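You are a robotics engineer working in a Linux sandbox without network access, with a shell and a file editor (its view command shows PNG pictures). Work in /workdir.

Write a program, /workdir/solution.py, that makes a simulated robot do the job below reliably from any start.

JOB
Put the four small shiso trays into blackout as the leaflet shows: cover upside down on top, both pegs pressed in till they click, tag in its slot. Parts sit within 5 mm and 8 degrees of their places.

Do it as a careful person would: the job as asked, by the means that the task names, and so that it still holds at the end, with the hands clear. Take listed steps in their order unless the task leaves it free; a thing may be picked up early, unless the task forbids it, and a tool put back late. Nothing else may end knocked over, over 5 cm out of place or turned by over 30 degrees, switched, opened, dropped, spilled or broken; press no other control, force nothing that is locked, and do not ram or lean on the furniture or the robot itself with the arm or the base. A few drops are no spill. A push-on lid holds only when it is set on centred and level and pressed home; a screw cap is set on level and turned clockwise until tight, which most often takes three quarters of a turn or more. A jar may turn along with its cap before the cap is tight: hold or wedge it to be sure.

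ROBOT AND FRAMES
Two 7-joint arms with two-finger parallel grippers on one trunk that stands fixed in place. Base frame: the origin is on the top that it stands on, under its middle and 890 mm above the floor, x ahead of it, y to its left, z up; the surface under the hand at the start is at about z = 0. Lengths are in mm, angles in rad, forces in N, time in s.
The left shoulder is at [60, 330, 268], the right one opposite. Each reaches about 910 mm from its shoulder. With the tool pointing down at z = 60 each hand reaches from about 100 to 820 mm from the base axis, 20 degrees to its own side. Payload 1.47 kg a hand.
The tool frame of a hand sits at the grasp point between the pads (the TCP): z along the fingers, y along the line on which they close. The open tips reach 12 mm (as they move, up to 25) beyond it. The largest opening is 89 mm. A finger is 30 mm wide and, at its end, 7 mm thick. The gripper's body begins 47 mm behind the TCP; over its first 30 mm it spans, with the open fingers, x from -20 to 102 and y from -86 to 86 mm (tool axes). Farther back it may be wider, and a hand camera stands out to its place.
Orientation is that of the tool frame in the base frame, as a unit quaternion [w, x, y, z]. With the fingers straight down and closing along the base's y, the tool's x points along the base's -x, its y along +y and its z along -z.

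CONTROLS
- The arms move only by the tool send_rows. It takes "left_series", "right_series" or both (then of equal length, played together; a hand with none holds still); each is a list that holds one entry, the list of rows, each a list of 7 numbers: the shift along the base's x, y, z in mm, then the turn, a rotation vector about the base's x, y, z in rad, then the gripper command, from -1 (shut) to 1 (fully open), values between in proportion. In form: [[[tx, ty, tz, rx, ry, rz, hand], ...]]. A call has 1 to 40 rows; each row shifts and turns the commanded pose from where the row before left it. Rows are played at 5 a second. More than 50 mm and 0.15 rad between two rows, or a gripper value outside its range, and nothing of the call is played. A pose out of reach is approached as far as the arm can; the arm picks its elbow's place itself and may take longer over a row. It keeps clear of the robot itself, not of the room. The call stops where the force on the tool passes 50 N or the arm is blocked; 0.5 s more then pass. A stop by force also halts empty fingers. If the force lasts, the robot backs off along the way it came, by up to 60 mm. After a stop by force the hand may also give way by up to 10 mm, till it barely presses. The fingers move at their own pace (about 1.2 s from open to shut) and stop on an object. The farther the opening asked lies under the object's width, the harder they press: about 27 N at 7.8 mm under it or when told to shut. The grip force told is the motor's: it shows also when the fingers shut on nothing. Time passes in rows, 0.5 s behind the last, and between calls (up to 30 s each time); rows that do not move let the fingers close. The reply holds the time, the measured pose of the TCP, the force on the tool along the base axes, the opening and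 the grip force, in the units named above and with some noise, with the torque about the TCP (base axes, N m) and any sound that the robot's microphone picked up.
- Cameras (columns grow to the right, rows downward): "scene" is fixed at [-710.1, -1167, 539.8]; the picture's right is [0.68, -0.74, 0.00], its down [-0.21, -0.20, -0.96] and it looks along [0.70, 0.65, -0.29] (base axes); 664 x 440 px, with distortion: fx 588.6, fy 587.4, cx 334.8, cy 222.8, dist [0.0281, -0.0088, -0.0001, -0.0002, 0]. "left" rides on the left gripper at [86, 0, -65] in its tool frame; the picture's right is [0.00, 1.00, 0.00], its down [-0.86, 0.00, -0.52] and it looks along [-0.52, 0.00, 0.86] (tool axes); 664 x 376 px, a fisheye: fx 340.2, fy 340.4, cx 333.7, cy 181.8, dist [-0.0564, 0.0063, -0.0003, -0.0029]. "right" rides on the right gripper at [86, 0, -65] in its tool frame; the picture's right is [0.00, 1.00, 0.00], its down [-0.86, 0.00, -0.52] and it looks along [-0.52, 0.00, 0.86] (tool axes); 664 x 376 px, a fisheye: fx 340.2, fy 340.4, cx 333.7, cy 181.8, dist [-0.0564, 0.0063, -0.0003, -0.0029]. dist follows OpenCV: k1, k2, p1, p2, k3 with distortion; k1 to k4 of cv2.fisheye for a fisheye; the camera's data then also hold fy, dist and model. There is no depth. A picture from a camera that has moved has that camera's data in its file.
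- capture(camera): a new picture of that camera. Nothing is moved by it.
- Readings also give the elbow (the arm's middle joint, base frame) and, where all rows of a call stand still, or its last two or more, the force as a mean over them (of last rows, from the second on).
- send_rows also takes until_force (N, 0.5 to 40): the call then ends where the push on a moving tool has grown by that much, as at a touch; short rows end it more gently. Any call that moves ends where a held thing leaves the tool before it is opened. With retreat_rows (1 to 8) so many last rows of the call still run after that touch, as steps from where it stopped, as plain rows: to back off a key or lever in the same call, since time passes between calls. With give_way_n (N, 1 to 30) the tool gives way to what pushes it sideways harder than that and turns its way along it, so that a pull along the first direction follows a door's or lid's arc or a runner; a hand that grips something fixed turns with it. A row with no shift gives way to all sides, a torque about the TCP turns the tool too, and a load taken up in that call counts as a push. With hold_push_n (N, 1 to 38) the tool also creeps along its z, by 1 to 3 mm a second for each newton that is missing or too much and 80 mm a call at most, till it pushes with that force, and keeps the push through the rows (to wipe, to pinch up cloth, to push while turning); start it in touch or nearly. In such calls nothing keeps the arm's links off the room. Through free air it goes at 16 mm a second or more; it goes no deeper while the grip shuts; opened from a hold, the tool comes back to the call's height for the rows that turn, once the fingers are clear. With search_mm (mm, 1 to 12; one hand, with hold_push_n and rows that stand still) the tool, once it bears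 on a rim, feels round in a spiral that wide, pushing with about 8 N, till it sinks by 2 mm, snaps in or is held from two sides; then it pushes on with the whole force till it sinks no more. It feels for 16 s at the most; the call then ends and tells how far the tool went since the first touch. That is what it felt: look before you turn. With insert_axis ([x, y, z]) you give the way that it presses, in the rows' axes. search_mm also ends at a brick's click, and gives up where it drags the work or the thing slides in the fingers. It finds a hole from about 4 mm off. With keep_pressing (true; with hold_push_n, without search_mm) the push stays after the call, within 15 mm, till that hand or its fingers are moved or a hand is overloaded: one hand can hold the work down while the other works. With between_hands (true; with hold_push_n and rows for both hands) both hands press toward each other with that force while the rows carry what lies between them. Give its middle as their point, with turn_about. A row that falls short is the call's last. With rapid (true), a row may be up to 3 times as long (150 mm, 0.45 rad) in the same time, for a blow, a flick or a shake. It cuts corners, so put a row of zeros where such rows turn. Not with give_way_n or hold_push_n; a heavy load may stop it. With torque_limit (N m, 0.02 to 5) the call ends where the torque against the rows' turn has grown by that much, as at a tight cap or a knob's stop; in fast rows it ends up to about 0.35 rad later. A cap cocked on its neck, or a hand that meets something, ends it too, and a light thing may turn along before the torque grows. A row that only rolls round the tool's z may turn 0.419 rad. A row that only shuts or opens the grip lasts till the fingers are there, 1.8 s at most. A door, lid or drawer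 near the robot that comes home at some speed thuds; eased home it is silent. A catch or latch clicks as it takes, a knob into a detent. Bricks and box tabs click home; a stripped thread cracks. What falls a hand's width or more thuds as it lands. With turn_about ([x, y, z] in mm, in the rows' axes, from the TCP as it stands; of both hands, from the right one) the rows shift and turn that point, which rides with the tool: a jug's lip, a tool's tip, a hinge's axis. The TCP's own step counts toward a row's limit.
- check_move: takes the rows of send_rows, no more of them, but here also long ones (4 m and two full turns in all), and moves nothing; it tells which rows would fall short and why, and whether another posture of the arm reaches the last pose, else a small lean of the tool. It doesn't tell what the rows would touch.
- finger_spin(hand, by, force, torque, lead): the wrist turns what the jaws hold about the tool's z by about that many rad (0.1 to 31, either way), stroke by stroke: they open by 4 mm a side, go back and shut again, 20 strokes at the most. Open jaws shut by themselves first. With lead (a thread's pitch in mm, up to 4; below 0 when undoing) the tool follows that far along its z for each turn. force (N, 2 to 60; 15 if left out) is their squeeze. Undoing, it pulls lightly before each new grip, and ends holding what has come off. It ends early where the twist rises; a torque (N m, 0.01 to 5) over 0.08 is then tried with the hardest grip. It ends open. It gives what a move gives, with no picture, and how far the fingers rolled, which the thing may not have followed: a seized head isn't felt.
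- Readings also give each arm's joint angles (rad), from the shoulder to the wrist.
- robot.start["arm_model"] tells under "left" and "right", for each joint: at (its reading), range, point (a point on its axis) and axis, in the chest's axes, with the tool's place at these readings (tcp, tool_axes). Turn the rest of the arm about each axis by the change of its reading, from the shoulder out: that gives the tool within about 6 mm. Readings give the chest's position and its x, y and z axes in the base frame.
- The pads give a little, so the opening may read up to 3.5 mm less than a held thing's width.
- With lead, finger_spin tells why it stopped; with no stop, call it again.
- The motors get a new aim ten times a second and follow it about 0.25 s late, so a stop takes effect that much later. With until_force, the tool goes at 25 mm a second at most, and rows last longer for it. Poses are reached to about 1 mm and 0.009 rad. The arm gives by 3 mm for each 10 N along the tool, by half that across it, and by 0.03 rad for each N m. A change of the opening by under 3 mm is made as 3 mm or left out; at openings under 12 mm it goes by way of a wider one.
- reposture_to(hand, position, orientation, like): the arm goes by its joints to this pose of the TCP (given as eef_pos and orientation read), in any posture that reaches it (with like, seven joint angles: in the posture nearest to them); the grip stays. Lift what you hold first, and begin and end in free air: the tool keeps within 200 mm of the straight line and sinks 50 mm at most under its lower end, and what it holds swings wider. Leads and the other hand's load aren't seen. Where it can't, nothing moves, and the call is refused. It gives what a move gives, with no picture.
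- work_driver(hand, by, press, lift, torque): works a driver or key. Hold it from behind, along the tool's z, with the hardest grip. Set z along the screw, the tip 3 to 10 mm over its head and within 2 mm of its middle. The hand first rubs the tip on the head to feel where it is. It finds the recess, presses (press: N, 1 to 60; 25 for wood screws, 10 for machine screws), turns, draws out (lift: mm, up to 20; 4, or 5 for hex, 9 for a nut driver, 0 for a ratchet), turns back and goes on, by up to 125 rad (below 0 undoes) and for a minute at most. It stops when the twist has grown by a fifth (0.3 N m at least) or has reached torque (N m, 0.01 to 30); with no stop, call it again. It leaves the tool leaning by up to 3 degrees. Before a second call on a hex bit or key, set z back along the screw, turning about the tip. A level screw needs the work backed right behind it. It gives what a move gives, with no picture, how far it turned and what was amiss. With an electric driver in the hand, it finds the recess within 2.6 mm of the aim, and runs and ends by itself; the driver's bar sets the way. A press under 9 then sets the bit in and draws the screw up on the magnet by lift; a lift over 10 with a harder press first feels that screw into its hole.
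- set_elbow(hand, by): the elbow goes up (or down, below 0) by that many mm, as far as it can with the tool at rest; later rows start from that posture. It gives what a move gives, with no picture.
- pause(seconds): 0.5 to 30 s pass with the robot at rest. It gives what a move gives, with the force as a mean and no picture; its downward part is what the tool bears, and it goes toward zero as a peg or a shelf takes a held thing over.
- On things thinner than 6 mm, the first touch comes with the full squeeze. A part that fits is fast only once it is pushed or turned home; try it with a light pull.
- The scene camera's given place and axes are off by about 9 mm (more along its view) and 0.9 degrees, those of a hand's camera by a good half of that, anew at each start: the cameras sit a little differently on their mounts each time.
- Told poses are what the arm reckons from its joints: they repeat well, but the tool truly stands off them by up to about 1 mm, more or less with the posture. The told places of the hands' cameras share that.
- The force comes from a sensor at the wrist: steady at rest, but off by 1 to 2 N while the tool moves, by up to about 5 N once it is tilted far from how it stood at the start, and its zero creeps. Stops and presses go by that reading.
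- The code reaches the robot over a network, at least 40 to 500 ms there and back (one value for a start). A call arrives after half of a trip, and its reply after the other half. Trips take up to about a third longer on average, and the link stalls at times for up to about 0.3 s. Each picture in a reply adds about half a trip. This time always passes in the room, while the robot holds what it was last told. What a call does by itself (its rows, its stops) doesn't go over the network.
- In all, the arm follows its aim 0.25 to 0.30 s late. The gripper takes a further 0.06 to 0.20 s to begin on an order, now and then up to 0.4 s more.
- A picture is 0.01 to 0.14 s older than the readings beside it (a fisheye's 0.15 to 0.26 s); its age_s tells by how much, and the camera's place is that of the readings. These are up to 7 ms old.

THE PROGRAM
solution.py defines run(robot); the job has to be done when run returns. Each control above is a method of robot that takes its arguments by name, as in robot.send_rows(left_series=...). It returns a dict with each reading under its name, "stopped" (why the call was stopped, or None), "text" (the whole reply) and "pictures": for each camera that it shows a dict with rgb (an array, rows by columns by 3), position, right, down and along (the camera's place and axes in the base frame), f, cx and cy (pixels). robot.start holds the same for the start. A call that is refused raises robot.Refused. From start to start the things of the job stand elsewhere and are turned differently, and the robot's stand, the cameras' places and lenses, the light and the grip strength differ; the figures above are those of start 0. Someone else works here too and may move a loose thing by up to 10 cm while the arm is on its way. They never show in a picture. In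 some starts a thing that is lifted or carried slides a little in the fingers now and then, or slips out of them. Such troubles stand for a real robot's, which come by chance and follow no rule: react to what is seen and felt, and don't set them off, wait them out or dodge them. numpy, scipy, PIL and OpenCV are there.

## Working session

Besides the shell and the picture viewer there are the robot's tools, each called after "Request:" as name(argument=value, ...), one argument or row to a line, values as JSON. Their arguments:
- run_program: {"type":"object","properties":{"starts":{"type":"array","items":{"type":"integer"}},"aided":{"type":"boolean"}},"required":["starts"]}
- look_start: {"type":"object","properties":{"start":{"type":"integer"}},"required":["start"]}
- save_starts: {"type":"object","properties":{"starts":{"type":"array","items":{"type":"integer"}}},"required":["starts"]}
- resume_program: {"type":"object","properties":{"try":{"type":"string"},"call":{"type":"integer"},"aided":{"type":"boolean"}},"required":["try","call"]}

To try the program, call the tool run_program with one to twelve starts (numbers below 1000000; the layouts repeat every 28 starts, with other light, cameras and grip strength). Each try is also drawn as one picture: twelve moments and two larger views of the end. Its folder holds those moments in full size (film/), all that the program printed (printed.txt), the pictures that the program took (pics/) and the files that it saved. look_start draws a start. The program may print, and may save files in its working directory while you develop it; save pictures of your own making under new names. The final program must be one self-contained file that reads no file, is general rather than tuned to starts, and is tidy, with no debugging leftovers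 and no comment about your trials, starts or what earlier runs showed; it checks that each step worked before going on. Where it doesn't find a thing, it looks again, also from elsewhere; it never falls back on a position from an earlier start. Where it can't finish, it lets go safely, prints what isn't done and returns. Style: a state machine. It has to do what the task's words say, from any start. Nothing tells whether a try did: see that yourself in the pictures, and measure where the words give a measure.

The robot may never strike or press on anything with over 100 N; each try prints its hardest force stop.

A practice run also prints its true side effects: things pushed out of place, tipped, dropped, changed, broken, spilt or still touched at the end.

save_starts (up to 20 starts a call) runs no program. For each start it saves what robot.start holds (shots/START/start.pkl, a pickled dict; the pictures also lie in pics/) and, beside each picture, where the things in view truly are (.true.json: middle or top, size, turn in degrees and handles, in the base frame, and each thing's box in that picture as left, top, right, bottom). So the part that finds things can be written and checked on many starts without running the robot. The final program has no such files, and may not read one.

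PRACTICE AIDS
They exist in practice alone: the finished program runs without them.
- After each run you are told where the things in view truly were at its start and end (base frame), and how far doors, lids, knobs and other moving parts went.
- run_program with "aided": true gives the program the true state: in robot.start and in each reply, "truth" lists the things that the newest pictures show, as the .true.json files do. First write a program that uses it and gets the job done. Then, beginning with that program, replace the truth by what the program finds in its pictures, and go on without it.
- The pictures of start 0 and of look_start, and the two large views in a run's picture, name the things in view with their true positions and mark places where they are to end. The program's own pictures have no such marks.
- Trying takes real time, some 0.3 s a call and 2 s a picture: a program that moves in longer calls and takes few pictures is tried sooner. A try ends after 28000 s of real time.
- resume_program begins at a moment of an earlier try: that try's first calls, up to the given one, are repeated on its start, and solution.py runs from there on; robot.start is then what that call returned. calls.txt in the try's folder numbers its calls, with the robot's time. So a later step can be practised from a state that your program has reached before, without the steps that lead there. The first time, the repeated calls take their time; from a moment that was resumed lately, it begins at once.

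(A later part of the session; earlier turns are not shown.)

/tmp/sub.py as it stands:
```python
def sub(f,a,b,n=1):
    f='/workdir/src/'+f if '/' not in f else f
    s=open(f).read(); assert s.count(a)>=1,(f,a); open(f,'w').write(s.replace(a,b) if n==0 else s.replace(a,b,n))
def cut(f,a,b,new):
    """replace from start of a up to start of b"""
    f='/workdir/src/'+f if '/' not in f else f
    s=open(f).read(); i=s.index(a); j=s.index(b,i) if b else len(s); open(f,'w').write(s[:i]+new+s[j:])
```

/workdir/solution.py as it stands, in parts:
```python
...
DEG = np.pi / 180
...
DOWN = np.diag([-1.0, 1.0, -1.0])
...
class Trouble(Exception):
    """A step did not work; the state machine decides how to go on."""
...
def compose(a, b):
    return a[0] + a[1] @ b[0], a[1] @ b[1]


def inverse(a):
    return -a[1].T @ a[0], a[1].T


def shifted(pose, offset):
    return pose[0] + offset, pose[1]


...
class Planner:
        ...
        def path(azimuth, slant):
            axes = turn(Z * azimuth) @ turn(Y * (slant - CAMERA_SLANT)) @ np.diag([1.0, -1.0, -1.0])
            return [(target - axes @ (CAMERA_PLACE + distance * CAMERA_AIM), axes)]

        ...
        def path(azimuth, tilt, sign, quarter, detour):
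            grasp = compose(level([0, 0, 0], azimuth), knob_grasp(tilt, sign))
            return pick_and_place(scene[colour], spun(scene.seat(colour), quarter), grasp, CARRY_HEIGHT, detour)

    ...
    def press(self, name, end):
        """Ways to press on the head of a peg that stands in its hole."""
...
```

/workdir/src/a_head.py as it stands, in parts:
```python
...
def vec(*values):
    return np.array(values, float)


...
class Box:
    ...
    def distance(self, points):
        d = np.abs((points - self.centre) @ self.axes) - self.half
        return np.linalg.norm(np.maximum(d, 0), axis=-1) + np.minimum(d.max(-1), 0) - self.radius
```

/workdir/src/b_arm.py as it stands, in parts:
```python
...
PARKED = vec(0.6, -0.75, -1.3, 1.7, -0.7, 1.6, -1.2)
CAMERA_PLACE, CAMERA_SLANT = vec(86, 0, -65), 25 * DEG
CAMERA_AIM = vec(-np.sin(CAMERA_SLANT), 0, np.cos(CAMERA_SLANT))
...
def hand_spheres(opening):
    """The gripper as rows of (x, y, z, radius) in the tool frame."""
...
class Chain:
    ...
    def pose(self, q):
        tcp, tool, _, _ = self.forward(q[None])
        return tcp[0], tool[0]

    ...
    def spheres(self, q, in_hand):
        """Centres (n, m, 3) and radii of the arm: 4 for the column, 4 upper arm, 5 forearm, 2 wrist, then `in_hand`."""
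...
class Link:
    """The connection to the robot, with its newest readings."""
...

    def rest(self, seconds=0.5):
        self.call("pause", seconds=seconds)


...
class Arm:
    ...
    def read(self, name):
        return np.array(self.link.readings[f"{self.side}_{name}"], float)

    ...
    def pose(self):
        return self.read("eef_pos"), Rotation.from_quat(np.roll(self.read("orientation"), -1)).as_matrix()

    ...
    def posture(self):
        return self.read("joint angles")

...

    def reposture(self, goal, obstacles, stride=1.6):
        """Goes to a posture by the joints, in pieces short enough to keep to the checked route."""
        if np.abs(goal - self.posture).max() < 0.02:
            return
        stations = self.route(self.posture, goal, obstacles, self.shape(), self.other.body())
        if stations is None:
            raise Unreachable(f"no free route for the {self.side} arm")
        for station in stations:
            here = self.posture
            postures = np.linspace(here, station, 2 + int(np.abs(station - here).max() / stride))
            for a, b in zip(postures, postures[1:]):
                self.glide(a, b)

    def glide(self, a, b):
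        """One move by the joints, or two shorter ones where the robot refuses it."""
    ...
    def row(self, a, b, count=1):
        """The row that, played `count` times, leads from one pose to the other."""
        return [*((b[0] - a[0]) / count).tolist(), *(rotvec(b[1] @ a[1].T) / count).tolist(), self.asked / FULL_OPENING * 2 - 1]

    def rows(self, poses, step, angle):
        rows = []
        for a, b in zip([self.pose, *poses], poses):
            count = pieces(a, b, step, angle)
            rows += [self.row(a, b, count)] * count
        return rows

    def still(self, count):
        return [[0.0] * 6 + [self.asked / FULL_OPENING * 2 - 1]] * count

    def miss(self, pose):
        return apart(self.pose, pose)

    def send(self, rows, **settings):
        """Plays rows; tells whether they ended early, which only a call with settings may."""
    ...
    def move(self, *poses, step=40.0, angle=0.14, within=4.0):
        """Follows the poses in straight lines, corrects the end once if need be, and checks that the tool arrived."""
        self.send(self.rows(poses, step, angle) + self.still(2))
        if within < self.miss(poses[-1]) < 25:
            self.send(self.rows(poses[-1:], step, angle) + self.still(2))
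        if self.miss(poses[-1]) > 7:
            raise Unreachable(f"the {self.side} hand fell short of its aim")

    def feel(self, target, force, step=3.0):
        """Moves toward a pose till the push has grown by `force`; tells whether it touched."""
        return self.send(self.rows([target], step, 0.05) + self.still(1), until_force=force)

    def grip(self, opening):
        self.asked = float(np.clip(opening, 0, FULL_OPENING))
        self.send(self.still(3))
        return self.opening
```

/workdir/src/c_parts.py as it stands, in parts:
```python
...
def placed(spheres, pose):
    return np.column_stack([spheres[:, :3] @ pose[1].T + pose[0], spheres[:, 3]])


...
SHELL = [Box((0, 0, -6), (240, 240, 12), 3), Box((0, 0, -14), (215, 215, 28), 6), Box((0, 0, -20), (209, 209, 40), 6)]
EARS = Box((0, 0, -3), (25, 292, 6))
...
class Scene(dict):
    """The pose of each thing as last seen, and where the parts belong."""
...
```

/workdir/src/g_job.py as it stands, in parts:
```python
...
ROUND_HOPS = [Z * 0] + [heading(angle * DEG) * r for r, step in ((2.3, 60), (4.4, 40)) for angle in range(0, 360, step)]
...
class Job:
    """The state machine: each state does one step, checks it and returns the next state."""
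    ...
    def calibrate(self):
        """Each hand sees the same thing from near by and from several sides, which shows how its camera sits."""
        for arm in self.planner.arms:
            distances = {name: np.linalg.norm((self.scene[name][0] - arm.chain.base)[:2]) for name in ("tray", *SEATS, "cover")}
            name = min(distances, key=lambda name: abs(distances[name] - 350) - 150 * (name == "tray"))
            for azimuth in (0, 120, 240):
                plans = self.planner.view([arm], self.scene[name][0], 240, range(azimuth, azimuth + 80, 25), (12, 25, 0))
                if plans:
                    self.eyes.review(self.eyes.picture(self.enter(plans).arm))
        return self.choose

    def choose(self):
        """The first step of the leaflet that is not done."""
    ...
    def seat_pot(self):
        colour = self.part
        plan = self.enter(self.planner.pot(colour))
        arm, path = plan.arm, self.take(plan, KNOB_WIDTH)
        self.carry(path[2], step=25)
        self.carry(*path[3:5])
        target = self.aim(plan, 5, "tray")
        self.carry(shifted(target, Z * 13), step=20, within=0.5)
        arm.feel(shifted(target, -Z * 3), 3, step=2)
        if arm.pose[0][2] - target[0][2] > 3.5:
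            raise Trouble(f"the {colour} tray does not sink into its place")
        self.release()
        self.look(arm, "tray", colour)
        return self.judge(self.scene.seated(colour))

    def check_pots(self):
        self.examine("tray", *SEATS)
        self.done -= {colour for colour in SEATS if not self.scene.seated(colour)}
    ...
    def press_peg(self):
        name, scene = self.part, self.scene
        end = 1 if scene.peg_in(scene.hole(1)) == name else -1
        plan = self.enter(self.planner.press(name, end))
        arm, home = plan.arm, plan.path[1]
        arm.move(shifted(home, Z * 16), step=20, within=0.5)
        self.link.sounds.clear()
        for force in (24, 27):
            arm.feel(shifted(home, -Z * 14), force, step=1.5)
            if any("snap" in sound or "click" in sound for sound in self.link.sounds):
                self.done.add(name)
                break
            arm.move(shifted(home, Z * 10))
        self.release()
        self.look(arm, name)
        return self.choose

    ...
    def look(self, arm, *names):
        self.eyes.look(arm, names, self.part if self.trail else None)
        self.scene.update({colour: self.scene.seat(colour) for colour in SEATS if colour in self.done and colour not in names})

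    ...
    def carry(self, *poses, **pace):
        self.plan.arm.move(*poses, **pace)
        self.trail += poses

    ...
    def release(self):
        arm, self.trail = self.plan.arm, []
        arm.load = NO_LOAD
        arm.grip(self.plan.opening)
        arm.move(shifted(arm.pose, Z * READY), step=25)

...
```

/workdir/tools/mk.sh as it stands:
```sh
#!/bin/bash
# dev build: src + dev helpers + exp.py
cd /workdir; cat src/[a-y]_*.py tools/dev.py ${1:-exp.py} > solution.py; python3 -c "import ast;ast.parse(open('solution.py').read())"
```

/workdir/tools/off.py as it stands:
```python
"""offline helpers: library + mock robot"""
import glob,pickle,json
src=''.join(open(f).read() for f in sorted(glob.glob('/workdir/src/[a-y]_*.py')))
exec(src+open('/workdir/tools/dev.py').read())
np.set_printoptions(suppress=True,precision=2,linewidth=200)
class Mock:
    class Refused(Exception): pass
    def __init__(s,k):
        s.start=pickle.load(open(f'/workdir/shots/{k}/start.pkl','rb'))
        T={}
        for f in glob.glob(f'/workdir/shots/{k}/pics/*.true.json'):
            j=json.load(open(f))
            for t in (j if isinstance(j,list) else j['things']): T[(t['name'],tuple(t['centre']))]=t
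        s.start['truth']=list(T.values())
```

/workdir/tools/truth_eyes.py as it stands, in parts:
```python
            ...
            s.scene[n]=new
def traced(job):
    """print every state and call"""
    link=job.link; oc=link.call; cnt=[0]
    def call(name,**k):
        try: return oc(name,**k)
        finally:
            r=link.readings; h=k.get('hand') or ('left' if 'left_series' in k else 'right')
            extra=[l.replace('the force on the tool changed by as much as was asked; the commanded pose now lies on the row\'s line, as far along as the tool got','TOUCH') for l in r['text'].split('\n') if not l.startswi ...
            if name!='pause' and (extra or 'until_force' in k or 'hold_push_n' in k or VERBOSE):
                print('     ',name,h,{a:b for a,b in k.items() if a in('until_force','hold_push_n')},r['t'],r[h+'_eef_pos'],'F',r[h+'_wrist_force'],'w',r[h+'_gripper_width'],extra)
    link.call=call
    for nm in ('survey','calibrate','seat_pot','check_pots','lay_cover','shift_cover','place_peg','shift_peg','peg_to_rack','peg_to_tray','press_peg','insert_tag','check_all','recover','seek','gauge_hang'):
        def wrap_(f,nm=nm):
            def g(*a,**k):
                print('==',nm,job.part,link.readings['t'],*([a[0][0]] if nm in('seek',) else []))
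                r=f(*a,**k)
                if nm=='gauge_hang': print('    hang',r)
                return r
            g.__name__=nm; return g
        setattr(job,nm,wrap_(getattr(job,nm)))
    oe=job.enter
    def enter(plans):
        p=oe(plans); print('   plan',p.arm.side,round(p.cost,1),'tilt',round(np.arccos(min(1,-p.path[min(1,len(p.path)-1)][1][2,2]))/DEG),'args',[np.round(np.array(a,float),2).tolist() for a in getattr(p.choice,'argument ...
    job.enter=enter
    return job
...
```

```bash
cd /workdir && cat > /tmp/t13.py <<'E'
exec(open('/workdir/tools/off.py').read())
a=pickle.load(open('/workdir/runs/033_start0/cap_034.pkl','rb')); b=pickle.load(open('/workdir/runs/033_start0/cap_035.pkl','rb'))
link=Link(Mock(0)); link.readings=b['state']; scene=Scene(b['prior']); arm=link.arms['right']
q=np.linspace(a['state']['right_joint angles'],b['state']['right_joint angles'],16)
cov=[x.placed(scene['cover']) for x in SHELL+[EARS]]
for qq in q:
    c,r=arm.chain.spheres(qq[None],hand_spheres(44))
    print(arm.chain.pose(qq)[0],round(min((x.distance(c[0])-r).min() for x in cov)))
E
python3 /tmp/t13.py
```

```text
[ 233.93 -783.78  337.85] 100
[ 303.91 -741.07  339.11] 100
[ 364.91 -687.7   337.48] 100
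[ 415.21 -625.69  332.87] 100
[ 453.53 -557.31  325.22] 100
[ 479.06 -485.06  314.6 ] 100
[ 491.51 -411.49  301.12] 100
[ 491.09 -339.12  284.98] 100
[ 478.49 -270.36  266.42] 100
[ 454.85 -207.36  245.75] 100
[ 421.68 -152.02  223.33] 100
[ 380.8  -105.82  199.55] 85
[334.26 -69.88 174.81] 63
[284.24 -44.84 149.56] 48
[232.96 -30.89 124.24] 42
[182.61 -27.8   99.28] 34
```

```bash
cd /workdir && cat > exp.py <<'E'
def run(robot):
    link=Link(robot); arm=link.arms['right']
    arm.glide(arm.posture,vec(1.695, -0.298, -0.534, 2.721, -0.237, 0.693, -0.106))
    print(link.readings['text'])
    r=robot.capture(camera='scene'); print([(t['centre'],t['yaw'],t['tilt']) for t in r['truth'] if 'cover' in t['name']])
E
tools/mk.sh exp.py
```

```text
(no output)
```

Request:
resume_program(
  try="033_start0",
  call=243,
  aided=true,
)

```text
start 0: the program crashed; ended at 410 s after 1 calls; force stops 1, the hardest at 50 N; side effects: none; picture: runs/035_start0/film.png
truly, at the start (base frame, mm): square watering tray middle [326.0, -191.0, 28.0], turned -90.0 degrees; small shiso tray middle [280.0, 184.0, 40.0], turned -91.0 degrees; small shiso tray middle [418.0, 44.0, 40.0], turned 0.0 degrees; small shiso tray middle [280.0, 44.0, 40.0], turned 91.0 degrees; small shiso tray middle [479.0, 182.0, 40.0], turned 108.0 degrees; square cover tray middle [295.0, -588.0, 28.0], turned -157.0 degrees; crop tag middle [182.0, 189.0, 37.0], turned -90.0 degrees; rim peg middle [185.0, -7.0, 17.0], turned 174.0 degrees; rim peg middle [209.0, 110.0, 17.0], turned -83.0 degrees; misting bottle trigger middle [269.0, 358.0, 184.0], turned to -0.0 degrees (shut 0.0, open 20.0); tray work board middle [319.0, -211.0, 17.0], turned -90.0 degrees; misting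 bottle middle [239.0, 363.0, 114.0], turned 170.0 degrees; blackout leaflet middle [595.0, -203.0, 133.0], turned -91.0 degrees
truly, at the end (base frame, mm): square watering tray middle [303.0, -59.0, 28.0], turned -76.0 degrees; small shiso tray middle [374.0, -94.0, 46.0], turned 104.0 degrees; small shiso tray middle [271.0, -120.0, 46.0], turned 104.0 degrees; square cover tray middle [286.0, -40.0, 68.0], turned 104.0 degrees; crop tag middle [182.0, 190.0, 37.0], turned -90.0 degrees; rim peg middle [169.0, -13.0, 17.0], turned -112.0 degrees; tray work board middle [319.0, -210.0, 17.0], turned -90.0 degrees; blackout leaflet middle [595.0, -203.0, 133.0], turned -91.0 degrees
truly, parts that move: misting bottle trigger turns from 0 (shut) to 20 (open) degrees: -0 at the start, -0 to -0 on the way, -0 at the end
Traceback (most recent call last):
  File "solution.py", line 1406, in run
    arm.glide(arm.posture,vec(1.695, -0.298, -0.534, 2.721, -0.237, 0.693, -0.106))
    ~~~~~~~~~^^^^^^^^^^^^^^^^^^^^^^^^^^^^^^^^^^^^^^^^^^^^^^^^^^^^^^^^^^^^^^^^^^^^^^
  File "solution.py", line 468, in glide
    raise Trouble(stopped)
<run_path>.Trouble: stopped (right hand): the force on the tool passed its limit at 50 N (the readings are from after the stop); the commanded pose is now the measured one
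```

View /workdir/runs/035_start0/film.png

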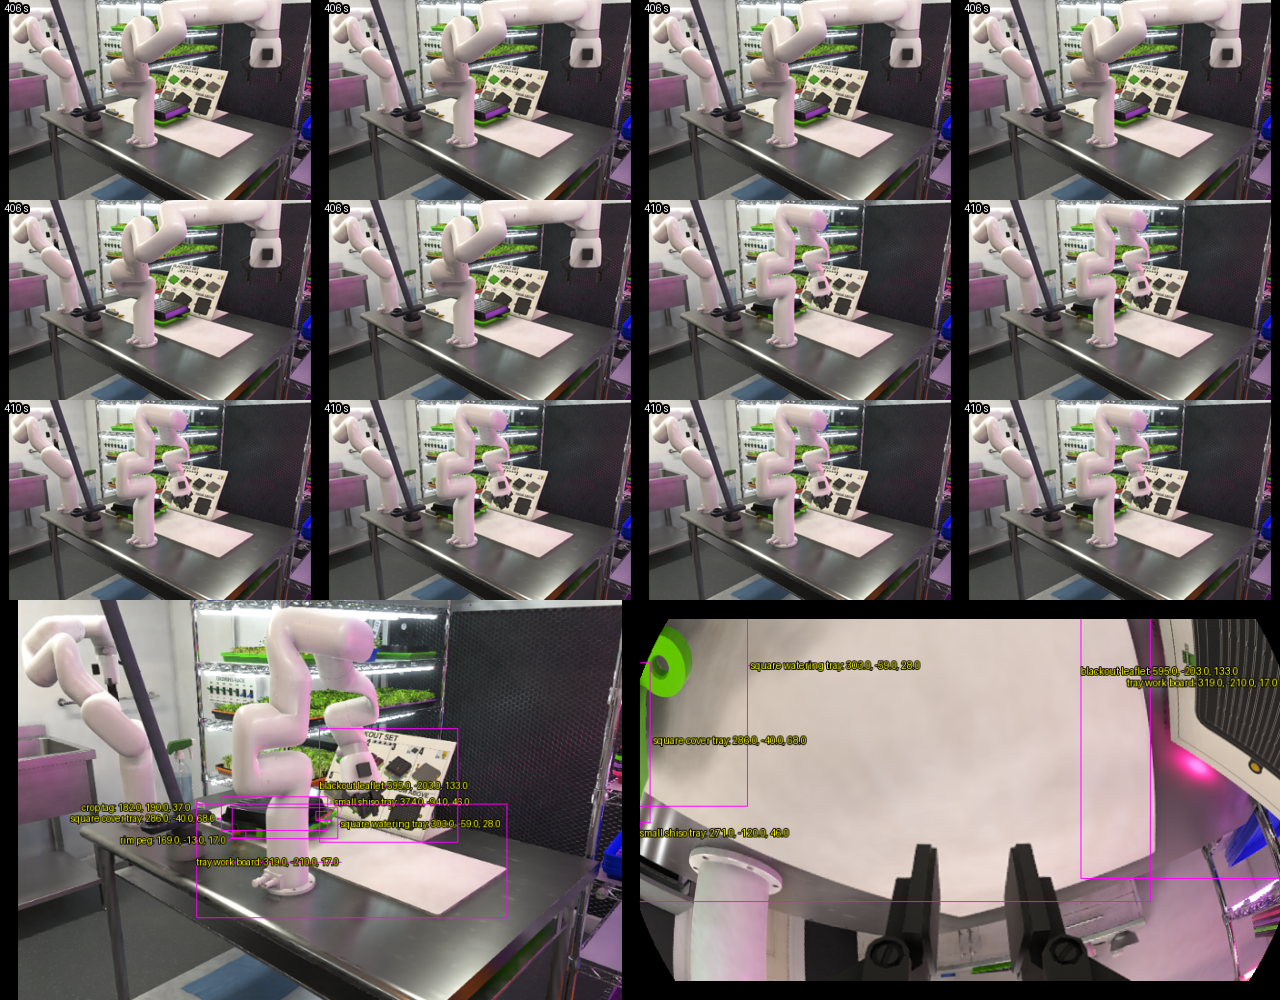

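```bash
cd /workdir && cat > /tmp/e.py <<'E'
exec(open('/tmp/sub.py').read())
b='b_arm.py'
sub(b,'def reposture(self, goal, obstacles, stride=1.6):','def reposture(self, goal, obstacles):')
sub(b,'int(np.abs(station - here).max() / stride))','int((np.abs(station - here) / STRIDES).max()))')
sub(b,'CAMERA_PLACE, CAMERA_SLANT','STRIDES = vec(0.45, 0.45, 0.45, 0.45, 0.6, 0.6, 1.2)\nSIDE_GIVE = 0.12\nCAMERA_PLACE, CAMERA_SLANT')
sub(b,'    def grip(self','''    def press(self, most):
        """Presses down step by step till a snap is heard or the force is reached, and eases off; tells whether it snapped.

        Each step takes back the sideways give of the loaded arm."""
        (start, _), zero, steps = self.pose, self.force, []
        self.link.sounds.clear()
        while len(steps) < 12 and (self.force - zero)[2] < most and not self.link.heard("snap", "click"):
            aside = np.clip(start - self.pose[0] + (self.force - zero) * SIDE_GIVE, -2.5, 2.5)
            steps.append(vec(*aside[:2], -1.8))
            self.send([self.row((start, DOWN), (start + steps[-1], DOWN))] + self.still(2))
        self.send([self.row((start + sum(steps), DOWN), (start, DOWN), 2)] * 2 + self.still(2))
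        return self.link.heard("snap", "click")

    def grip(self''')
sub(b,'    def rest(self','''    def heard(self, *words):
        return any(word in sound for word in words for sound in self.sounds)

    def rest(self''')
g='g_job.py'
cut(g,'        arm.move(shifted(home, Z * 16), step=20, within=0.5)','        return self.choose\n\n    def insert_tag','''        arm.move(shifted(home, Z * 18), step=20, within=0.5)
        touched = arm.feel(shifted(home, -Z * 3), 3, step=1.5)
        proud = arm.pose[0][2] - home[0][2]
        if touched and (proud < 2.5 or proud < 11 and arm.press(30)):
            self.done.add(name)
        self.release()
        self.look(arm, "tray", "cover", name)
''')
cut(g,'        self.carry(shifted(target, Z * 13)','        self.release()\n        self.look(arm, "tray", colour)','''        self.carry(shifted(target, Z * 13), step=20, within=0.5)
        for hop in ROUND_HOPS[:7]:
            arm.move(shifted(target, hop + Z * 13))
            arm.feel(shifted(target, hop - Z * 3), 3, step=2)
            if arm.pose[0][2] - target[0][2] < 3.5:
                break
        else:
            raise Trouble(f"the {colour} tray does not sink into its place")
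        self.scene[colour] = compose(arm.pose, inverse(self.grasp))
''')
sub(b,'''        self.send(self.rows(poses, step, angle) + self.still(2))
        if within''','''        if len(poses) > 1 or self.miss(poses[0]) > 0.5:
            self.send(self.rows(poses, step, angle) + self.still(2))
        if within''')
t='/workdir/tools/truth_eyes.py'
cut(t,'def traced(job):',None,'')
open('/workdir/tools/trace.py','w').write('''
import builtins
_log=open('log.txt','w')
def print(*a,**k):
    builtins.print(*a,file=_log,flush=True)
    if a and isinstance(a[0],str) and not a[0].startswith((' ','==')): builtins.print(' '.join(map(str,a))[:110])
def traced(job):
    link=job.link; oc=link.call; cpu=[time.process_time()]
    def call(name,**k):
        h=k.get('hand') or ('left' if 'left_series' in k else 'right'); arm=link.arms[h]; q0=arm.posture; t0=link.readings['t']+time.process_time()-cpu[0]
        try: return oc(name,**k)
        except Unreachable as e:
            print('      REFUSED',name,h,q0,k.get('like') and np.array(k['like']),e); name='pause'; raise
        finally:
            r=link.readings; cpu[0]=time.process_time()
            extra=[l.replace("the force on the tool changed by as much as was asked; the commanded pose now lies on the row's line, as far along as the tool got",'TOUCH') for l in r['text'].split('\\n') if not l.startswith(('left_','right_','t:','chest','left joints','right joints','stops so far'))]
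            if name=='reposture_to': print('      GLIDE',h,round(r['t']-t0,2),round(np.abs(arm.posture-q0).max(),2),round(np.abs(arm.posture-k['like']).max(),2),q0.round(2).tolist(),arm.posture.round(2).tolist())
            if name!='pause' and (extra or 'until_force' in k or name=='send_rows' and np.abs(arm.force).max()>5):
                print('     ',name,h,k.get('until_force',''),r['t'],r[h+'_eef_pos'],'F',r[h+'_wrist_force'],'w',r[h+'_gripper_width'],extra)
    link.call=call
    for nm in ('survey','calibrate','seat_pot','check_pots','lay_cover','shift_cover','place_peg','shift_peg','peg_to_rack','peg_to_tray','press_peg','insert_tag','check_all','recover','seek','gauge_hang','find_again','shift_tag'):
        def wrap_(f,nm=nm):
            def g(*a,**k):
                print('==',nm,job.part,link.readings['t'],*([a[0][0]] if nm in('seek',) else []))
                r=f(*a,**k)
                if nm=='gauge_hang': print('    hang',r)
                return r
            g.__name__=nm; return g
        if hasattr(job,nm): setattr(job,nm,wrap_(getattr(job,nm)))
    oe=job.enter
    def enter(plans):
        p=oe(plans); print('   plan',p.arm.side,round(p.cost,1),'tilt',round(np.arccos(min(1,-p.path[min(1,len(p.path)-1)][1][2,2]))/DEG),'args',[np.round(np.array(a,float),2).tolist() for a in getattr(p.choice,'arguments',())][:8]); return p
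    job.enter=enter
    return job
def run(robot):
    traced(Job(robot)).run()
''')
open('/workdir/tools/mk.sh','w').write('''#!/bin/bash
# dev build: src + dev helpers + given files
cd /workdir; cat src/[a-y]_*.py tools/dev.py ${@:-exp.py} > solution.py; python3 -c "import ast;ast.parse(open('solution.py').read())"
''')
E
python3 /tmp/e.py; tools/mk.sh tools/truth_eyes.py tools/trace.py
```

```text
(no output)
```

Request:
run_program(
  starts=[0,6,7,9,10,12,14,15],
  aided=true,
)

```text
start 0: the program ran to its end; ended at 815 s after 520 calls; force stops 0; side effects: none; picture: runs/036_start0/film.png
truly, at the start (base frame, mm): square watering tray middle [326.0, -191.0, 28.0], turned -90.0 degrees; small shiso tray middle [280.0, 184.0, 40.0], turned -91.0 degrees; small shiso tray middle [418.0, 44.0, 40.0], turned 0.0 degrees; small shiso tray middle [280.0, 44.0, 40.0], turned 91.0 degrees; small shiso tray middle [479.0, 182.0, 40.0], turned 108.0 degrees; square cover tray middle [295.0, -588.0, 28.0], turned -157.0 degrees; crop tag middle [182.0, 189.0, 37.0], turned -90.0 degrees; rim peg middle [185.0, -7.0, 17.0], turned 174.0 degrees; rim peg middle [209.0, 110.0, 17.0], turned -83.0 degrees; misting bottle trigger middle [269.0, 358.0, 184.0], turned to -0.0 degrees (shut 0.0, open 20.0); tray work board middle [319.0, -211.0, 17.0], turned -90.0 degrees; misting bottle middle [239.0, 363.0, 114.0], turned 170.0 degrees; blackout leaflet middle [595.0, -203.0, 133.0], turned -91.0 degrees
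truly, at the end (base frame, mm): square watering tray middle [327.0, -191.0, 28.0], turned -90.0 degrees; square cover tray middle [336.0, -191.0, 68.0], turned 90.0 degrees; crop tag middle [204.0, -191.0, 51.0], turned 90.0 degrees; rim peg middle [335.0, -57.0, 54.0], turned 77.0 degrees; rim peg middle [336.0, -325.0, 55.0], turned -81.0 degrees
truly, parts that move: misting bottle trigger turns from 0 (shut) to 20 (open) degrees: -0 at the start, -0 to -0 on the way, -0 at the end
place_peg: Moved: the way has to be planned anew
place_peg: Moved: the way has to be planned anew
place_peg: Trouble: the fingers missed peg 2
place_peg: Trouble: the fingers missed peg 2
The blackout set is complete.

start 6: the program ran to its end; ended at 818 s after 478 calls; force stops 0; side effects: none; picture: runs/036_start6/film.png
truly, at the start (base frame, mm): square watering tray middle [291.0, -102.0, 28.0], turned -165.0 degrees; small shiso tray middle [285.0, 295.0, 40.0], turned -91.0 degrees; small shiso tray middle [467.0, 177.0, 40.0], turned 1.0 degrees; small shiso tray middle [285.0, 155.0, 40.0], turned 91.0 degrees; small shiso tray middle [472.0, 336.0, 40.0], turned 60.0 degrees; square cover tray middle [320.0, -503.0, 28.0], turned -150.0 degrees; crop tag middle [187.0, 300.0, 37.0], turned -90.0 degrees; rim peg middle [187.0, 215.0, 29.0], turned -90.0 degrees; rim peg middle [178.0, 115.0, 17.0], turned 157.0 degrees; misting bottle trigger middle [269.0, 458.0, 184.0], turned to -0.0 degrees (shut 0.0, open 20.0); misting bottle middle [239.0, 463.0, 114.0], turned 170.0 degrees; blackout leaflet middle [595.0, -100.0, 133.0], turned -90.0 degrees; tray work board middle [325.0, -100.0, 17.0], turned -90.0 degrees
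truly, at the end (base frame, mm): square watering tray middle [292.0, -101.0, 28.0], turned -165.0 degrees; square cover tray middle [295.0, -109.0, 68.0], turned 15.0 degrees; crop tag middle [260.0, 17.0, 51.0], turned 15.0 degrees; rim peg middle [165.0, -144.0, 54.0], turned 165.0 degrees; rim peg middle [424.0, -74.0, 54.0], turned 25.0 degrees; misting bottle trigger middle [269.0, 458.0, 184.0], turned to -0.0 degrees (shut 0.0, open 20.0); misting bottle middle [239.0, 463.0, 114.0], turned 170.0 degrees
truly, parts that move: misting bottle trigger turns from 0 (shut) to 20 (open) degrees: -0 at the start, -0 to -0 on the way, -0 at the end
seat_pot: Trouble: the fingers missed pink
place_peg: Moved: the way has to be planned anew
The blackout set is complete.

start 7: the program ran to its end; ended at 914 s after 612 calls; force stops 0; side effects: none; picture: runs/036_start7/film.png
truly, at the start (base frame, mm): square watering tray middle [261.0, 65.0, 28.0], turned -166.0 degrees; small shiso tray middle [290.0, 517.0, 40.0], turned -100.0 degrees; small shiso tray middle [417.0, 347.0, 40.0], turned -1.0 degrees; small shiso tray middle [279.0, 351.0, 40.0], turned 90.0 degrees; small shiso tray middle [474.0, 543.0, 40.0], turned -31.0 degrees; square cover tray middle [287.0, -300.0, 28.0], turned -97.0 degrees; crop tag middle [185.0, 498.0, 37.0], turned -91.0 degrees; rim peg middle [183.0, 413.0, 29.0], turned -91.0 degrees; rim peg middle [192.0, 254.0, 17.0], turned 109.0 degrees; misting bottle trigger middle [269.0, 658.0, 184.0], turned to -0.0 degrees (shut 0.0, open 20.0); misting bottle middle [239.0, 663.0, 114.0], turned 170.0 degrees; blackout leaflet middle [595.0, 100.0, 133.0], turned -90.0 degrees; tray work board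 middle [313.0, 95.0, 17.0], turned -91.0 degrees
truly, at the end (base frame, mm): square watering tray middle [267.0, 68.0, 28.0], turned -167.0 degrees; square cover tray middle [270.0, 60.0, 68.0], turned -167.0 degrees; crop tag middle [301.0, 298.0, 10.0], turned -150.0 degrees; rim peg middle [139.0, 30.0, 54.0], turned 94.0 degrees; rim peg middle [400.0, 90.0, 54.0], turned -133.0 degrees; tray work board middle [313.0, 95.0, 17.0], turned -91.0 degrees; blackout leaflet middle [595.0, 100.0, 133.0], turned -90.0 degrees; misting bottle trigger middle [269.0, 658.0, 184.0], turned to -0.0 degrees (shut 0.0, open 20.0)
truly, parts that move: misting bottle trigger turns from 0 (shut) to 20 (open) degrees: -0 at the start, -0 to -0 on the way, -0 at the end
seat_pot: Slipped: stopped in row 5 (left hand): the held thing left the tool; the commanded pose is now the m
place_peg: Moved: the way has to be planned anew
place_peg: Slipped: stopped (right hand): the held thing left the tool; the commanded pose is now the measured
insert_tag: Slipped: stopped (left hand): the held thing left the tool; the commanded pose is now the measured
insert_tag: Trouble: the fingers missed tag
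insert_tag: Trouble: the fingers missed tag
insert_tag: Trouble: the fingers missed tag
insert_tag: Trouble: the fingers missed tag
insert_tag: Trouble: the fingers missed tag
insert_tag: Trouble: the fingers missed tag
insert_tag: Trouble: the fingers missed tag
insert_tag: Trouble: the fingers missed tag
Not done: tag

start 9: the program ran to its end; ended at 912 s after 638 calls; force stops 0; side effects: none; picture: runs/036_start9/film.png
truly, at the start (base frame, mm): square watering tray middle [331.0, -180.0, 28.0], turned -90.0 degrees; small shiso tray middle [285.0, 195.0, 40.0], turned -91.0 degrees; small shiso tray middle [423.0, 55.0, 40.0], turned 0.0 degrees; small shiso tray middle [285.0, 55.0, 40.0], turned 91.0 degrees; small shiso tray middle [545.0, 220.0, 32.0], turned 85.0 degrees; square cover tray middle [259.0, -502.0, 28.0], turned -179.0 degrees; crop tag middle [187.0, 200.0, 37.0], turned -90.0 degrees; rim peg middle [187.0, 55.0, 29.0], turned 15.0 degrees; rim peg middle [170.0, -84.0, 17.0], turned -179.0 degrees; misting bottle trigger middle [269.0, 358.0, 184.0], turned to -0.0 degrees (shut 0.0, open 20.0); blackout leaflet middle [595.0, -200.0, 133.0], turned -90.0 degrees; tray work board middle [325.0, -200.0, 17.0], turned -90.0 degrees; misting bottle middle [239.0, 363.0, 114.0], turned 170.0 degrees
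truly, at the end (base frame, mm): square watering tray middle [333.0, -181.0, 28.0], turned -90.0 degrees; square cover tray middle [342.0, -181.0, 68.0], turned 90.0 degrees; crop tag middle [296.0, -152.0, 90.0], turned -107.0 degrees; rim peg middle [341.0, -315.0, 54.0], turned -61.0 degrees; rim peg middle [342.0, -47.0, 54.0], turned 120.0 degrees; misting bottle trigger middle [269.0, 358.0, 184.0], turned to -0.0 degrees (shut 0.0, open 20.0); misting bottle middle [239.0, 363.0, 114.0], turned 170.0 degrees
truly, parts that move: misting bottle trigger turns from 0 (shut) to 20 (open) degrees: -0 at the start, -0 to -0 on the way, -0 at the end
seat_pot: Slipped: stopped in row 5 (right hand): the held thing left the tool; the commanded pose is now the 
seat_pot: Slipped: stopped in row 4 (right hand): the held thing left the tool; the commanded pose is now the 
insert_tag: Slipped: stopped (left hand): the held thing left the tool; the commanded pose is now the measured
insert_tag: Trouble: the fingers missed tag
insert_tag: Trouble: the fingers missed tag
insert_tag: Trouble: the fingers missed tag
insert_tag: Trouble: the fingers missed tag
insert_tag: Trouble: the fingers missed tag
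insert_tag: Trouble: the fingers missed tag
insert_tag: Trouble: the fingers missed tag
insert_tag: Trouble: the fingers missed tag
Not done: tag

start 10: the program ran to its end; ended at 812 s after 483 calls; force stops 0; side effects: none; picture: runs/036_start10/film.png
truly, at the start (base frame, mm): square watering tray middle [331.0, -180.0, 28.0], turned -90.0 degrees; small shiso tray middle [285.0, 195.0, 40.0], turned -91.0 degrees; small shiso tray middle [423.0, 55.0, 40.0], turned 0.0 degrees; small shiso tray middle [262.0, 68.0, 40.0], turned 176.0 degrees; small shiso tray middle [427.0, 268.0, 39.0], turned -85.0 degrees; square cover tray middle [379.0, -572.0, 28.0], turned 179.0 degrees; crop tag middle [187.0, 200.0, 37.0], turned -90.0 degrees; rim peg middle [176.0, 2.0, 17.0], turned 95.0 degrees; rim peg middle [171.0, -142.0, 17.0], turned -128.0 degrees; misting bottle trigger middle [269.0, 358.0, 184.0], turned to -0.0 degrees (shut 0.0, open 20.0); misting bottle middle [239.0, 363.0, 114.0], turned 170.0 degrees; tray work board middle [325.0, -200.0, 17.0], turned -90.0 degrees; blackout leaflet middle [595.0, -200.0, 133.0], turned -90.0 degrees
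truly, at the end (base frame, mm): square watering tray middle [332.0, -180.0, 28.0], turned -90.0 degrees; square cover tray middle [341.0, -180.0, 68.0], turned 90.0 degrees; crop tag middle [210.0, -179.0, 51.0], turned 90.0 degrees; rim peg middle [341.0, -46.0, 54.0], turned 99.0 degrees; rim peg middle [341.0, -314.0, 54.0], turned -85.0 degrees
truly, parts that move: misting bottle trigger turns from 0 (shut) to 20 (open) degrees: -0 at the start, -0 to -0 on the way, -0 at the end
insert_tag: Slipped: stopped in row 5 (right hand): the held thing left the tool; the commanded pose is now th
The blackout set is complete.

start 12: the program ran to its end; ended at 805 s after 482 calls; force stops 0; side effects: none; picture: runs/036_start12/film.png
truly, at the start (base frame, mm): square watering tray middle [246.0, -120.0, 28.0], turned -175.0 degrees; small shiso tray middle [281.0, 271.0, 40.0], turned -92.0 degrees; small shiso tray middle [416.0, 128.0, 40.0], turned -1.0 degrees; small shiso tray middle [278.0, 131.0, 40.0], turned 90.0 degrees; small shiso tray middle [476.0, 282.0, 40.0], turned 121.0 degrees; square cover tray middle [290.0, -515.0, 28.0], turned 70.0 degrees; crop tag middle [184.0, 278.0, 37.0], turned -91.0 degrees; rim peg middle [182.0, 193.0, 29.0], turned -91.0 degrees; rim peg middle [189.0, 83.0, 17.0], turned 155.0 degrees; misting bottle trigger middle [269.0, 458.0, 184.0], turned to -0.0 degrees (shut 0.0, open 20.0); misting bottle middle [239.0, 463.0, 114.0], turned 170.0 degrees; blackout leaflet middle [602.0, -87.0, 133.0], turned -91.0 degrees; tray work board middle [312.0, -125.0, 17.0], turned -91.0 degrees
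truly, at the end (base frame, mm): square watering tray middle [246.0, -120.0, 28.0], turned -174.0 degrees; square cover tray middle [247.0, -129.0, 68.0], turned 5.0 degrees; crop tag middle [235.0, 1.0, 51.0], turned 6.0 degrees; rim peg middle [114.0, -141.0, 54.0], turned 154.0 degrees; rim peg middle [380.0, -116.0, 54.0], turned 35.0 degrees; misting bottle trigger middle [269.0, 458.0, 184.0], turned to -0.0 degrees (shut 0.0, open 20.0); misting bottle middle [239.0, 463.0, 114.0], turned 170.0 degrees
truly, parts that move: misting bottle trigger turns from 0 (shut) to 20 (open) degrees: -0 at the start, -0 to -0 on the way, -0 at the end
seat_pot: Slipped: stopped in row 5 (left hand): the held thing left the tool; the commanded pose is now the m
seat_pot: Trouble: the fingers missed pink
The blackout set is complete.

start 14: the program ran to its end; ended at 613 s after 400 calls; force stops 0; side effects: none; picture: runs/036_start14/film.png
truly, at the start (base frame, mm): square watering tray middle [331.0, -130.0, 28.0], turned -90.0 degrees; small shiso tray middle [285.0, 245.0, 40.0], turned -91.0 degrees; small shiso tray middle [423.0, 105.0, 40.0], turned 0.0 degrees; small shiso tray middle [285.0, 105.0, 40.0], turned 91.0 degrees; small shiso tray middle [460.0, 340.0, 37.0], turned -133.0 degrees; square cover tray middle [345.0, -541.0, 28.0], turned 157.0 degrees; crop tag middle [187.0, 250.0, 37.0], turned -90.0 degrees; rim peg middle [187.0, 165.0, 29.0], turned -90.0 degrees; rim peg middle [204.0, 77.0, 17.0], turned 98.0 degrees; misting bottle trigger middle [269.0, 408.0, 184.0], turned to -0.0 degrees (shut 0.0, open 20.0); blackout leaflet middle [595.0, -150.0, 133.0], turned -90.0 degrees; misting bottle middle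 [239.0, 413.0, 114.0], turned 170.0 degrees; tray work board middle [325.0, -150.0, 17.0], turned -90.0 degrees
truly, at the end (base frame, mm): square watering tray middle [330.0, -130.0, 28.0], turned -91.0 degrees; square cover tray middle [339.0, -129.0, 68.0], turned 89.0 degrees; crop tag middle [187.0, 250.0, 37.0], turned -90.0 degrees; rim peg middle [204.0, 77.0, 17.0], turned 98.0 degrees; tray work board middle [325.0, -150.0, 17.0], turned -90.0 degrees; misting bottle trigger middle [269.0, 408.0, 184.0], turned to -0.0 degrees (shut 0.0, open 20.0); misting bottle middle [239.0, 413.0, 114.0], turned 170.0 degrees; blackout leaflet middle [595.0, -150.0, 133.0], turned -90.0 degrees
truly, parts that move: misting bottle trigger turns from 0 (shut) to 20 (open) degrees: -0 at the start, -0 to -0 on the way, -0 at the end
place_peg: Moved: the way has to be planned anew
place_peg: Moved: the way has to be planned anew
place_peg: Moved: the way has to be planned anew
place_peg: Moved: the way has to be planned anew
place_peg: Moved: the way has to be planned anew
place_peg: Moved: the way has to be planned anew
place_peg: Moved: the way has to be planned anew
place_peg: Moved: the way has to be planned anew
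place_peg: Moved: the way has to be planned anew
Not done: peg 2, tag

start 15: the program ran to its end; ended at 702 s after 424 calls; force stops 0; side effects: none; picture: runs/036_start15/film.png
truly, at the start (base frame, mm): square watering tray middle [326.0, -174.0, 28.0], turned -90.0 degrees; small shiso tray middle [283.0, 201.0, 40.0], turned -91.0 degrees; small shiso tray middle [420.0, 60.0, 40.0], turned 0.0 degrees; small shiso tray middle [282.0, 61.0, 40.0], turned 91.0 degrees; small shiso tray middle [414.0, 223.0, 40.0], turned 96.0 degrees; square cover tray middle [293.0, -509.0, 28.0], turned -161.0 degrees; crop tag middle [185.0, 207.0, 37.0], turned -90.0 degrees; rim peg middle [185.0, 122.0, 29.0], turned -90.0 degrees; rim peg middle [173.0, -81.0, 17.0], turned -147.0 degrees; misting bottle trigger middle [269.0, 358.0, 184.0], turned to -0.0 degrees (shut 0.0, open 20.0); tray work board middle [320.0, -194.0, 17.0], turned -90.0 degrees; blackout leaflet middle [595.0, -200.0, 133.0], turned -90.0 degrees; misting bottle middle [239.0, 363.0, 114.0], turned 170.0 degrees
truly, at the end (base frame, mm): square watering tray middle [328.0, -174.0, 28.0], turned -90.0 degrees; square cover tray middle [337.0, -175.0, 68.0], turned 90.0 degrees; crop tag middle [185.0, 207.0, 37.0], turned -90.0 degrees; rim peg middle [337.0, -308.0, 54.0], turned -151.0 degrees; rim peg middle [336.0, -31.0, 62.0], turned 98.0 degrees; tray work board middle [320.0, -194.0, 17.0], turned -90.0 degrees; blackout leaflet middle [595.0, -200.0, 133.0], turned -90.0 degrees; misting bottle trigger middle [269.0, 358.0, 184.0], turned to -0.0 degrees (shut 0.0, open 20.0); misting bottle middle [239.0, 363.0, 114.0], turned 170.0 degrees
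truly, parts that move: misting bottle trigger turns from 0 (shut) to 20 (open) degrees: -0 at the start, -0 to -0 on the way, -0 at the end
place_peg: Moved: the way has to be planned anew
place_peg: Trouble: the fingers met something above peg 2
place_peg: Moved: the way has to be planned anew
place_peg: Moved: the way has to be planned anew
place_peg: Moved: the way has to be planned anew
place_peg: Moved: the way has to be planned anew
place_peg: Moved: the way has to be planned anew
place_peg: Moved: the way has to be planned anew
Not done: peg 2, tag
```

```bash
cd /workdir; grep -h "REFUSED" runs/036*/log.txt | cut -c1-220 | head; grep -h GLIDE runs/036*/log.txt | python3 -c "
import sys,numpy as np,re
R=[];L=[]
for l in sys.stdin:
    w=l.split(); R.append([float(x) for x in w[2:5]]); L.append(l)
R=np.array(R); print(len(R))
A=np.c_[np.ones(len(R)),R[:,1]]; c=np.linalg.lstsq(A,R[:,0],rcond=None)[0]; e=R[:,0]-A@c; print(c,e.std())
for i in np.argsort(-e)[:8]: print(round(e[i],2),L[i].strip())
print(np.sort(R[:,2])[-10:])
"; for k in 14 15; do grep -v GLIDE runs/036_start$k/log.txt | tail -32 | head -22 | cut -c1-170; echo; done
```

```text
      REFUSED reposture_to right [ 0.31 -0.18  0.38  2.09 -1.11  0.03 -0.84] [-0.01 -0.37  0.57  2.28 -1.56 -0.35 -1.15] it found no way there; nothing moved
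      REFUSED reposture_to left [-0.07 -0.45  0.66  2.55 -2.06 -0.58  1.18] [ 0.3  -0.25  0.48  2.39 -1.56 -0.19  0.83] it found no way there; nothing moved
      REFUSED reposture_to left [ 0.25 -0.26  0.52  2.37 -1.63 -0.21  0.9 ] [ 0.63 -0.07  0.31  2.23 -1.04  0.19  0.45] it found no way there; nothing moved
1471
[1.30549023 0.79713244] 0.347079392861139
1.21 GLIDE right 3.13 0.77 0.02 [1.12, 0.75, -0.02, 1.33, 0.02, 1.06, 2.66] [1.0, 0.4, -0.27, 1.45, -0.15, 1.17, 1.9]
1.15 GLIDE left 2.85 0.49 0.04 [1.5, 0.09, -0.61, 2.2, 0.08, 0.87, -2.16] [1.01, -0.31, -0.92, 1.96, -0.29, 1.22, -1.7]
1.12 GLIDE right 2.7 0.34 0.01 [0.83, -0.3, -0.28, 2.57, -0.11, 0.87, -2.25] [0.74, -0.44, -0.61, 2.28, -0.3, 1.11, -1.9]
1.11 GLIDE left 2.73 0.39 0.01 [1.1, 0.03, -0.13, 2.13, 0.26, 0.91, -1.28] [0.94, -0.23, -0.52, 1.99, -0.06, 1.13, -1.25]
1.09 GLIDE right 2.71 0.39 0.03 [0.86, -0.16, -0.06, 2.4, -0.01, 0.9, -1.28] [0.74, -0.35, -0.44, 2.17, -0.23, 1.13, -1.26]
1.08 GLIDE left 2.66 0.34 0.05 [1.06, 0.54, 0.16, 1.52, -0.08, 1.09, 0.18] [0.91, 0.22, -0.16, 1.57, -0.25, 1.22, -0.16]
1.08 GLIDE left 2.66 0.35 0.0 [0.37, -0.3, 0.11, 2.0, 0.47, 1.4, -1.51] [0.43, -0.41, -0.24, 1.93, 0.18, 1.45, -1.44]
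1.08 GLIDE left 2.66 0.35 0.01 [0.37, -0.3, 0.11, 2.0, 0.47, 1.4, -1.51] [0.43, -0.42, -0.24, 1.93, 0.18, 1.44, -1.43]
[0.26 0.27 0.35 0.4  0.41 0.42 0.42 0.42 0.42 0.43]
place_peg: Moved: the way has to be planned anew
== place_peg peg 2 544.7
== peg_to_tray peg 2 544.7
   plan right 1.6 tilt 58 args [1.0, 0.0]
   see 43 peg 2 [204.0, 77.0, 17.0] 98.0 90 change [ 0.24 -0.52  0.02]
place_peg: Moved: the way has to be planned anew
== place_peg peg 2 554.1
== shift_peg peg 2 554.1
   plan right 1.2 tilt 0 args [3.0, 0.0]
   see 44 peg 2 [204.0, 77.0, 17.0] 98.0 90 change [-1.04  0.12  0.48]
place_peg: Moved: the way has to be planned anew
== place_peg peg 2 563.1
== peg_to_tray peg 2 563.1
   plan right 1.9 tilt 58 args [1.0, 0.0]
   see 45 peg 2 [204.0, 77.0, 17.0] 98.0 90 change [-0.17  0.33 -0.68]
place_peg: Moved: the way has to be planned anew
== place_peg peg 2 571.9
== shift_peg peg 2 571.9
   plan right 1.2 tilt 0 args [3.0, 0.0]
   see 46 peg 2 [204.0, 77.0, 17.0] 98.0 90 change [0.7  0.44 0.34]
place_peg: Moved: the way has to be planned anew
== place_peg peg 2 583.0

   see 40 peg 2 [336.0, -31.0, 62.0] 98.0 48 change [ 0.95  0.42 -0.17]
== place_peg peg 2 598.1
== shift_peg peg 2 598.1
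   plan left 0.7 tilt 0 args [1.0, 0.0]
   see 41 peg 2 [336.0, -31.0, 62.0] 98.0 48 change [ 0.24 -0.52  0.02]
place_peg: Moved: the way has to be planned anew
== place_peg peg 2 611.0
== peg_to_tray peg 2 611.0
   plan right 1.6 tilt 45 args [3.0, 0.0]
   see 42 peg 2 [336.0, -31.0, 62.0] 98.0 48 change [-1.04  0.12  0.48]
place_peg: Moved: the way has to be planned anew
== place_peg peg 2 626.6
== shift_peg peg 2 626.6
   plan left 0.9 tilt 0 args [1.0, 0.0]
   see 43 peg 2 [336.0, -31.0, 62.0] 98.0 48 change [-0.17  0.33 -0.68]
place_peg: Moved: the way has to be planned anew
== place_peg peg 2 645.6
== peg_to_tray peg 2 645.6
   plan right 1.4 tilt 45 args [3.0, 0.0]
   see 44 peg 2 [336.0, -31.0, 62.0] 98.0 48 change [0.7  0.44 0.34]
place_peg: Moved: the way has to be planned anew
== place_peg peg 2 662.3
```

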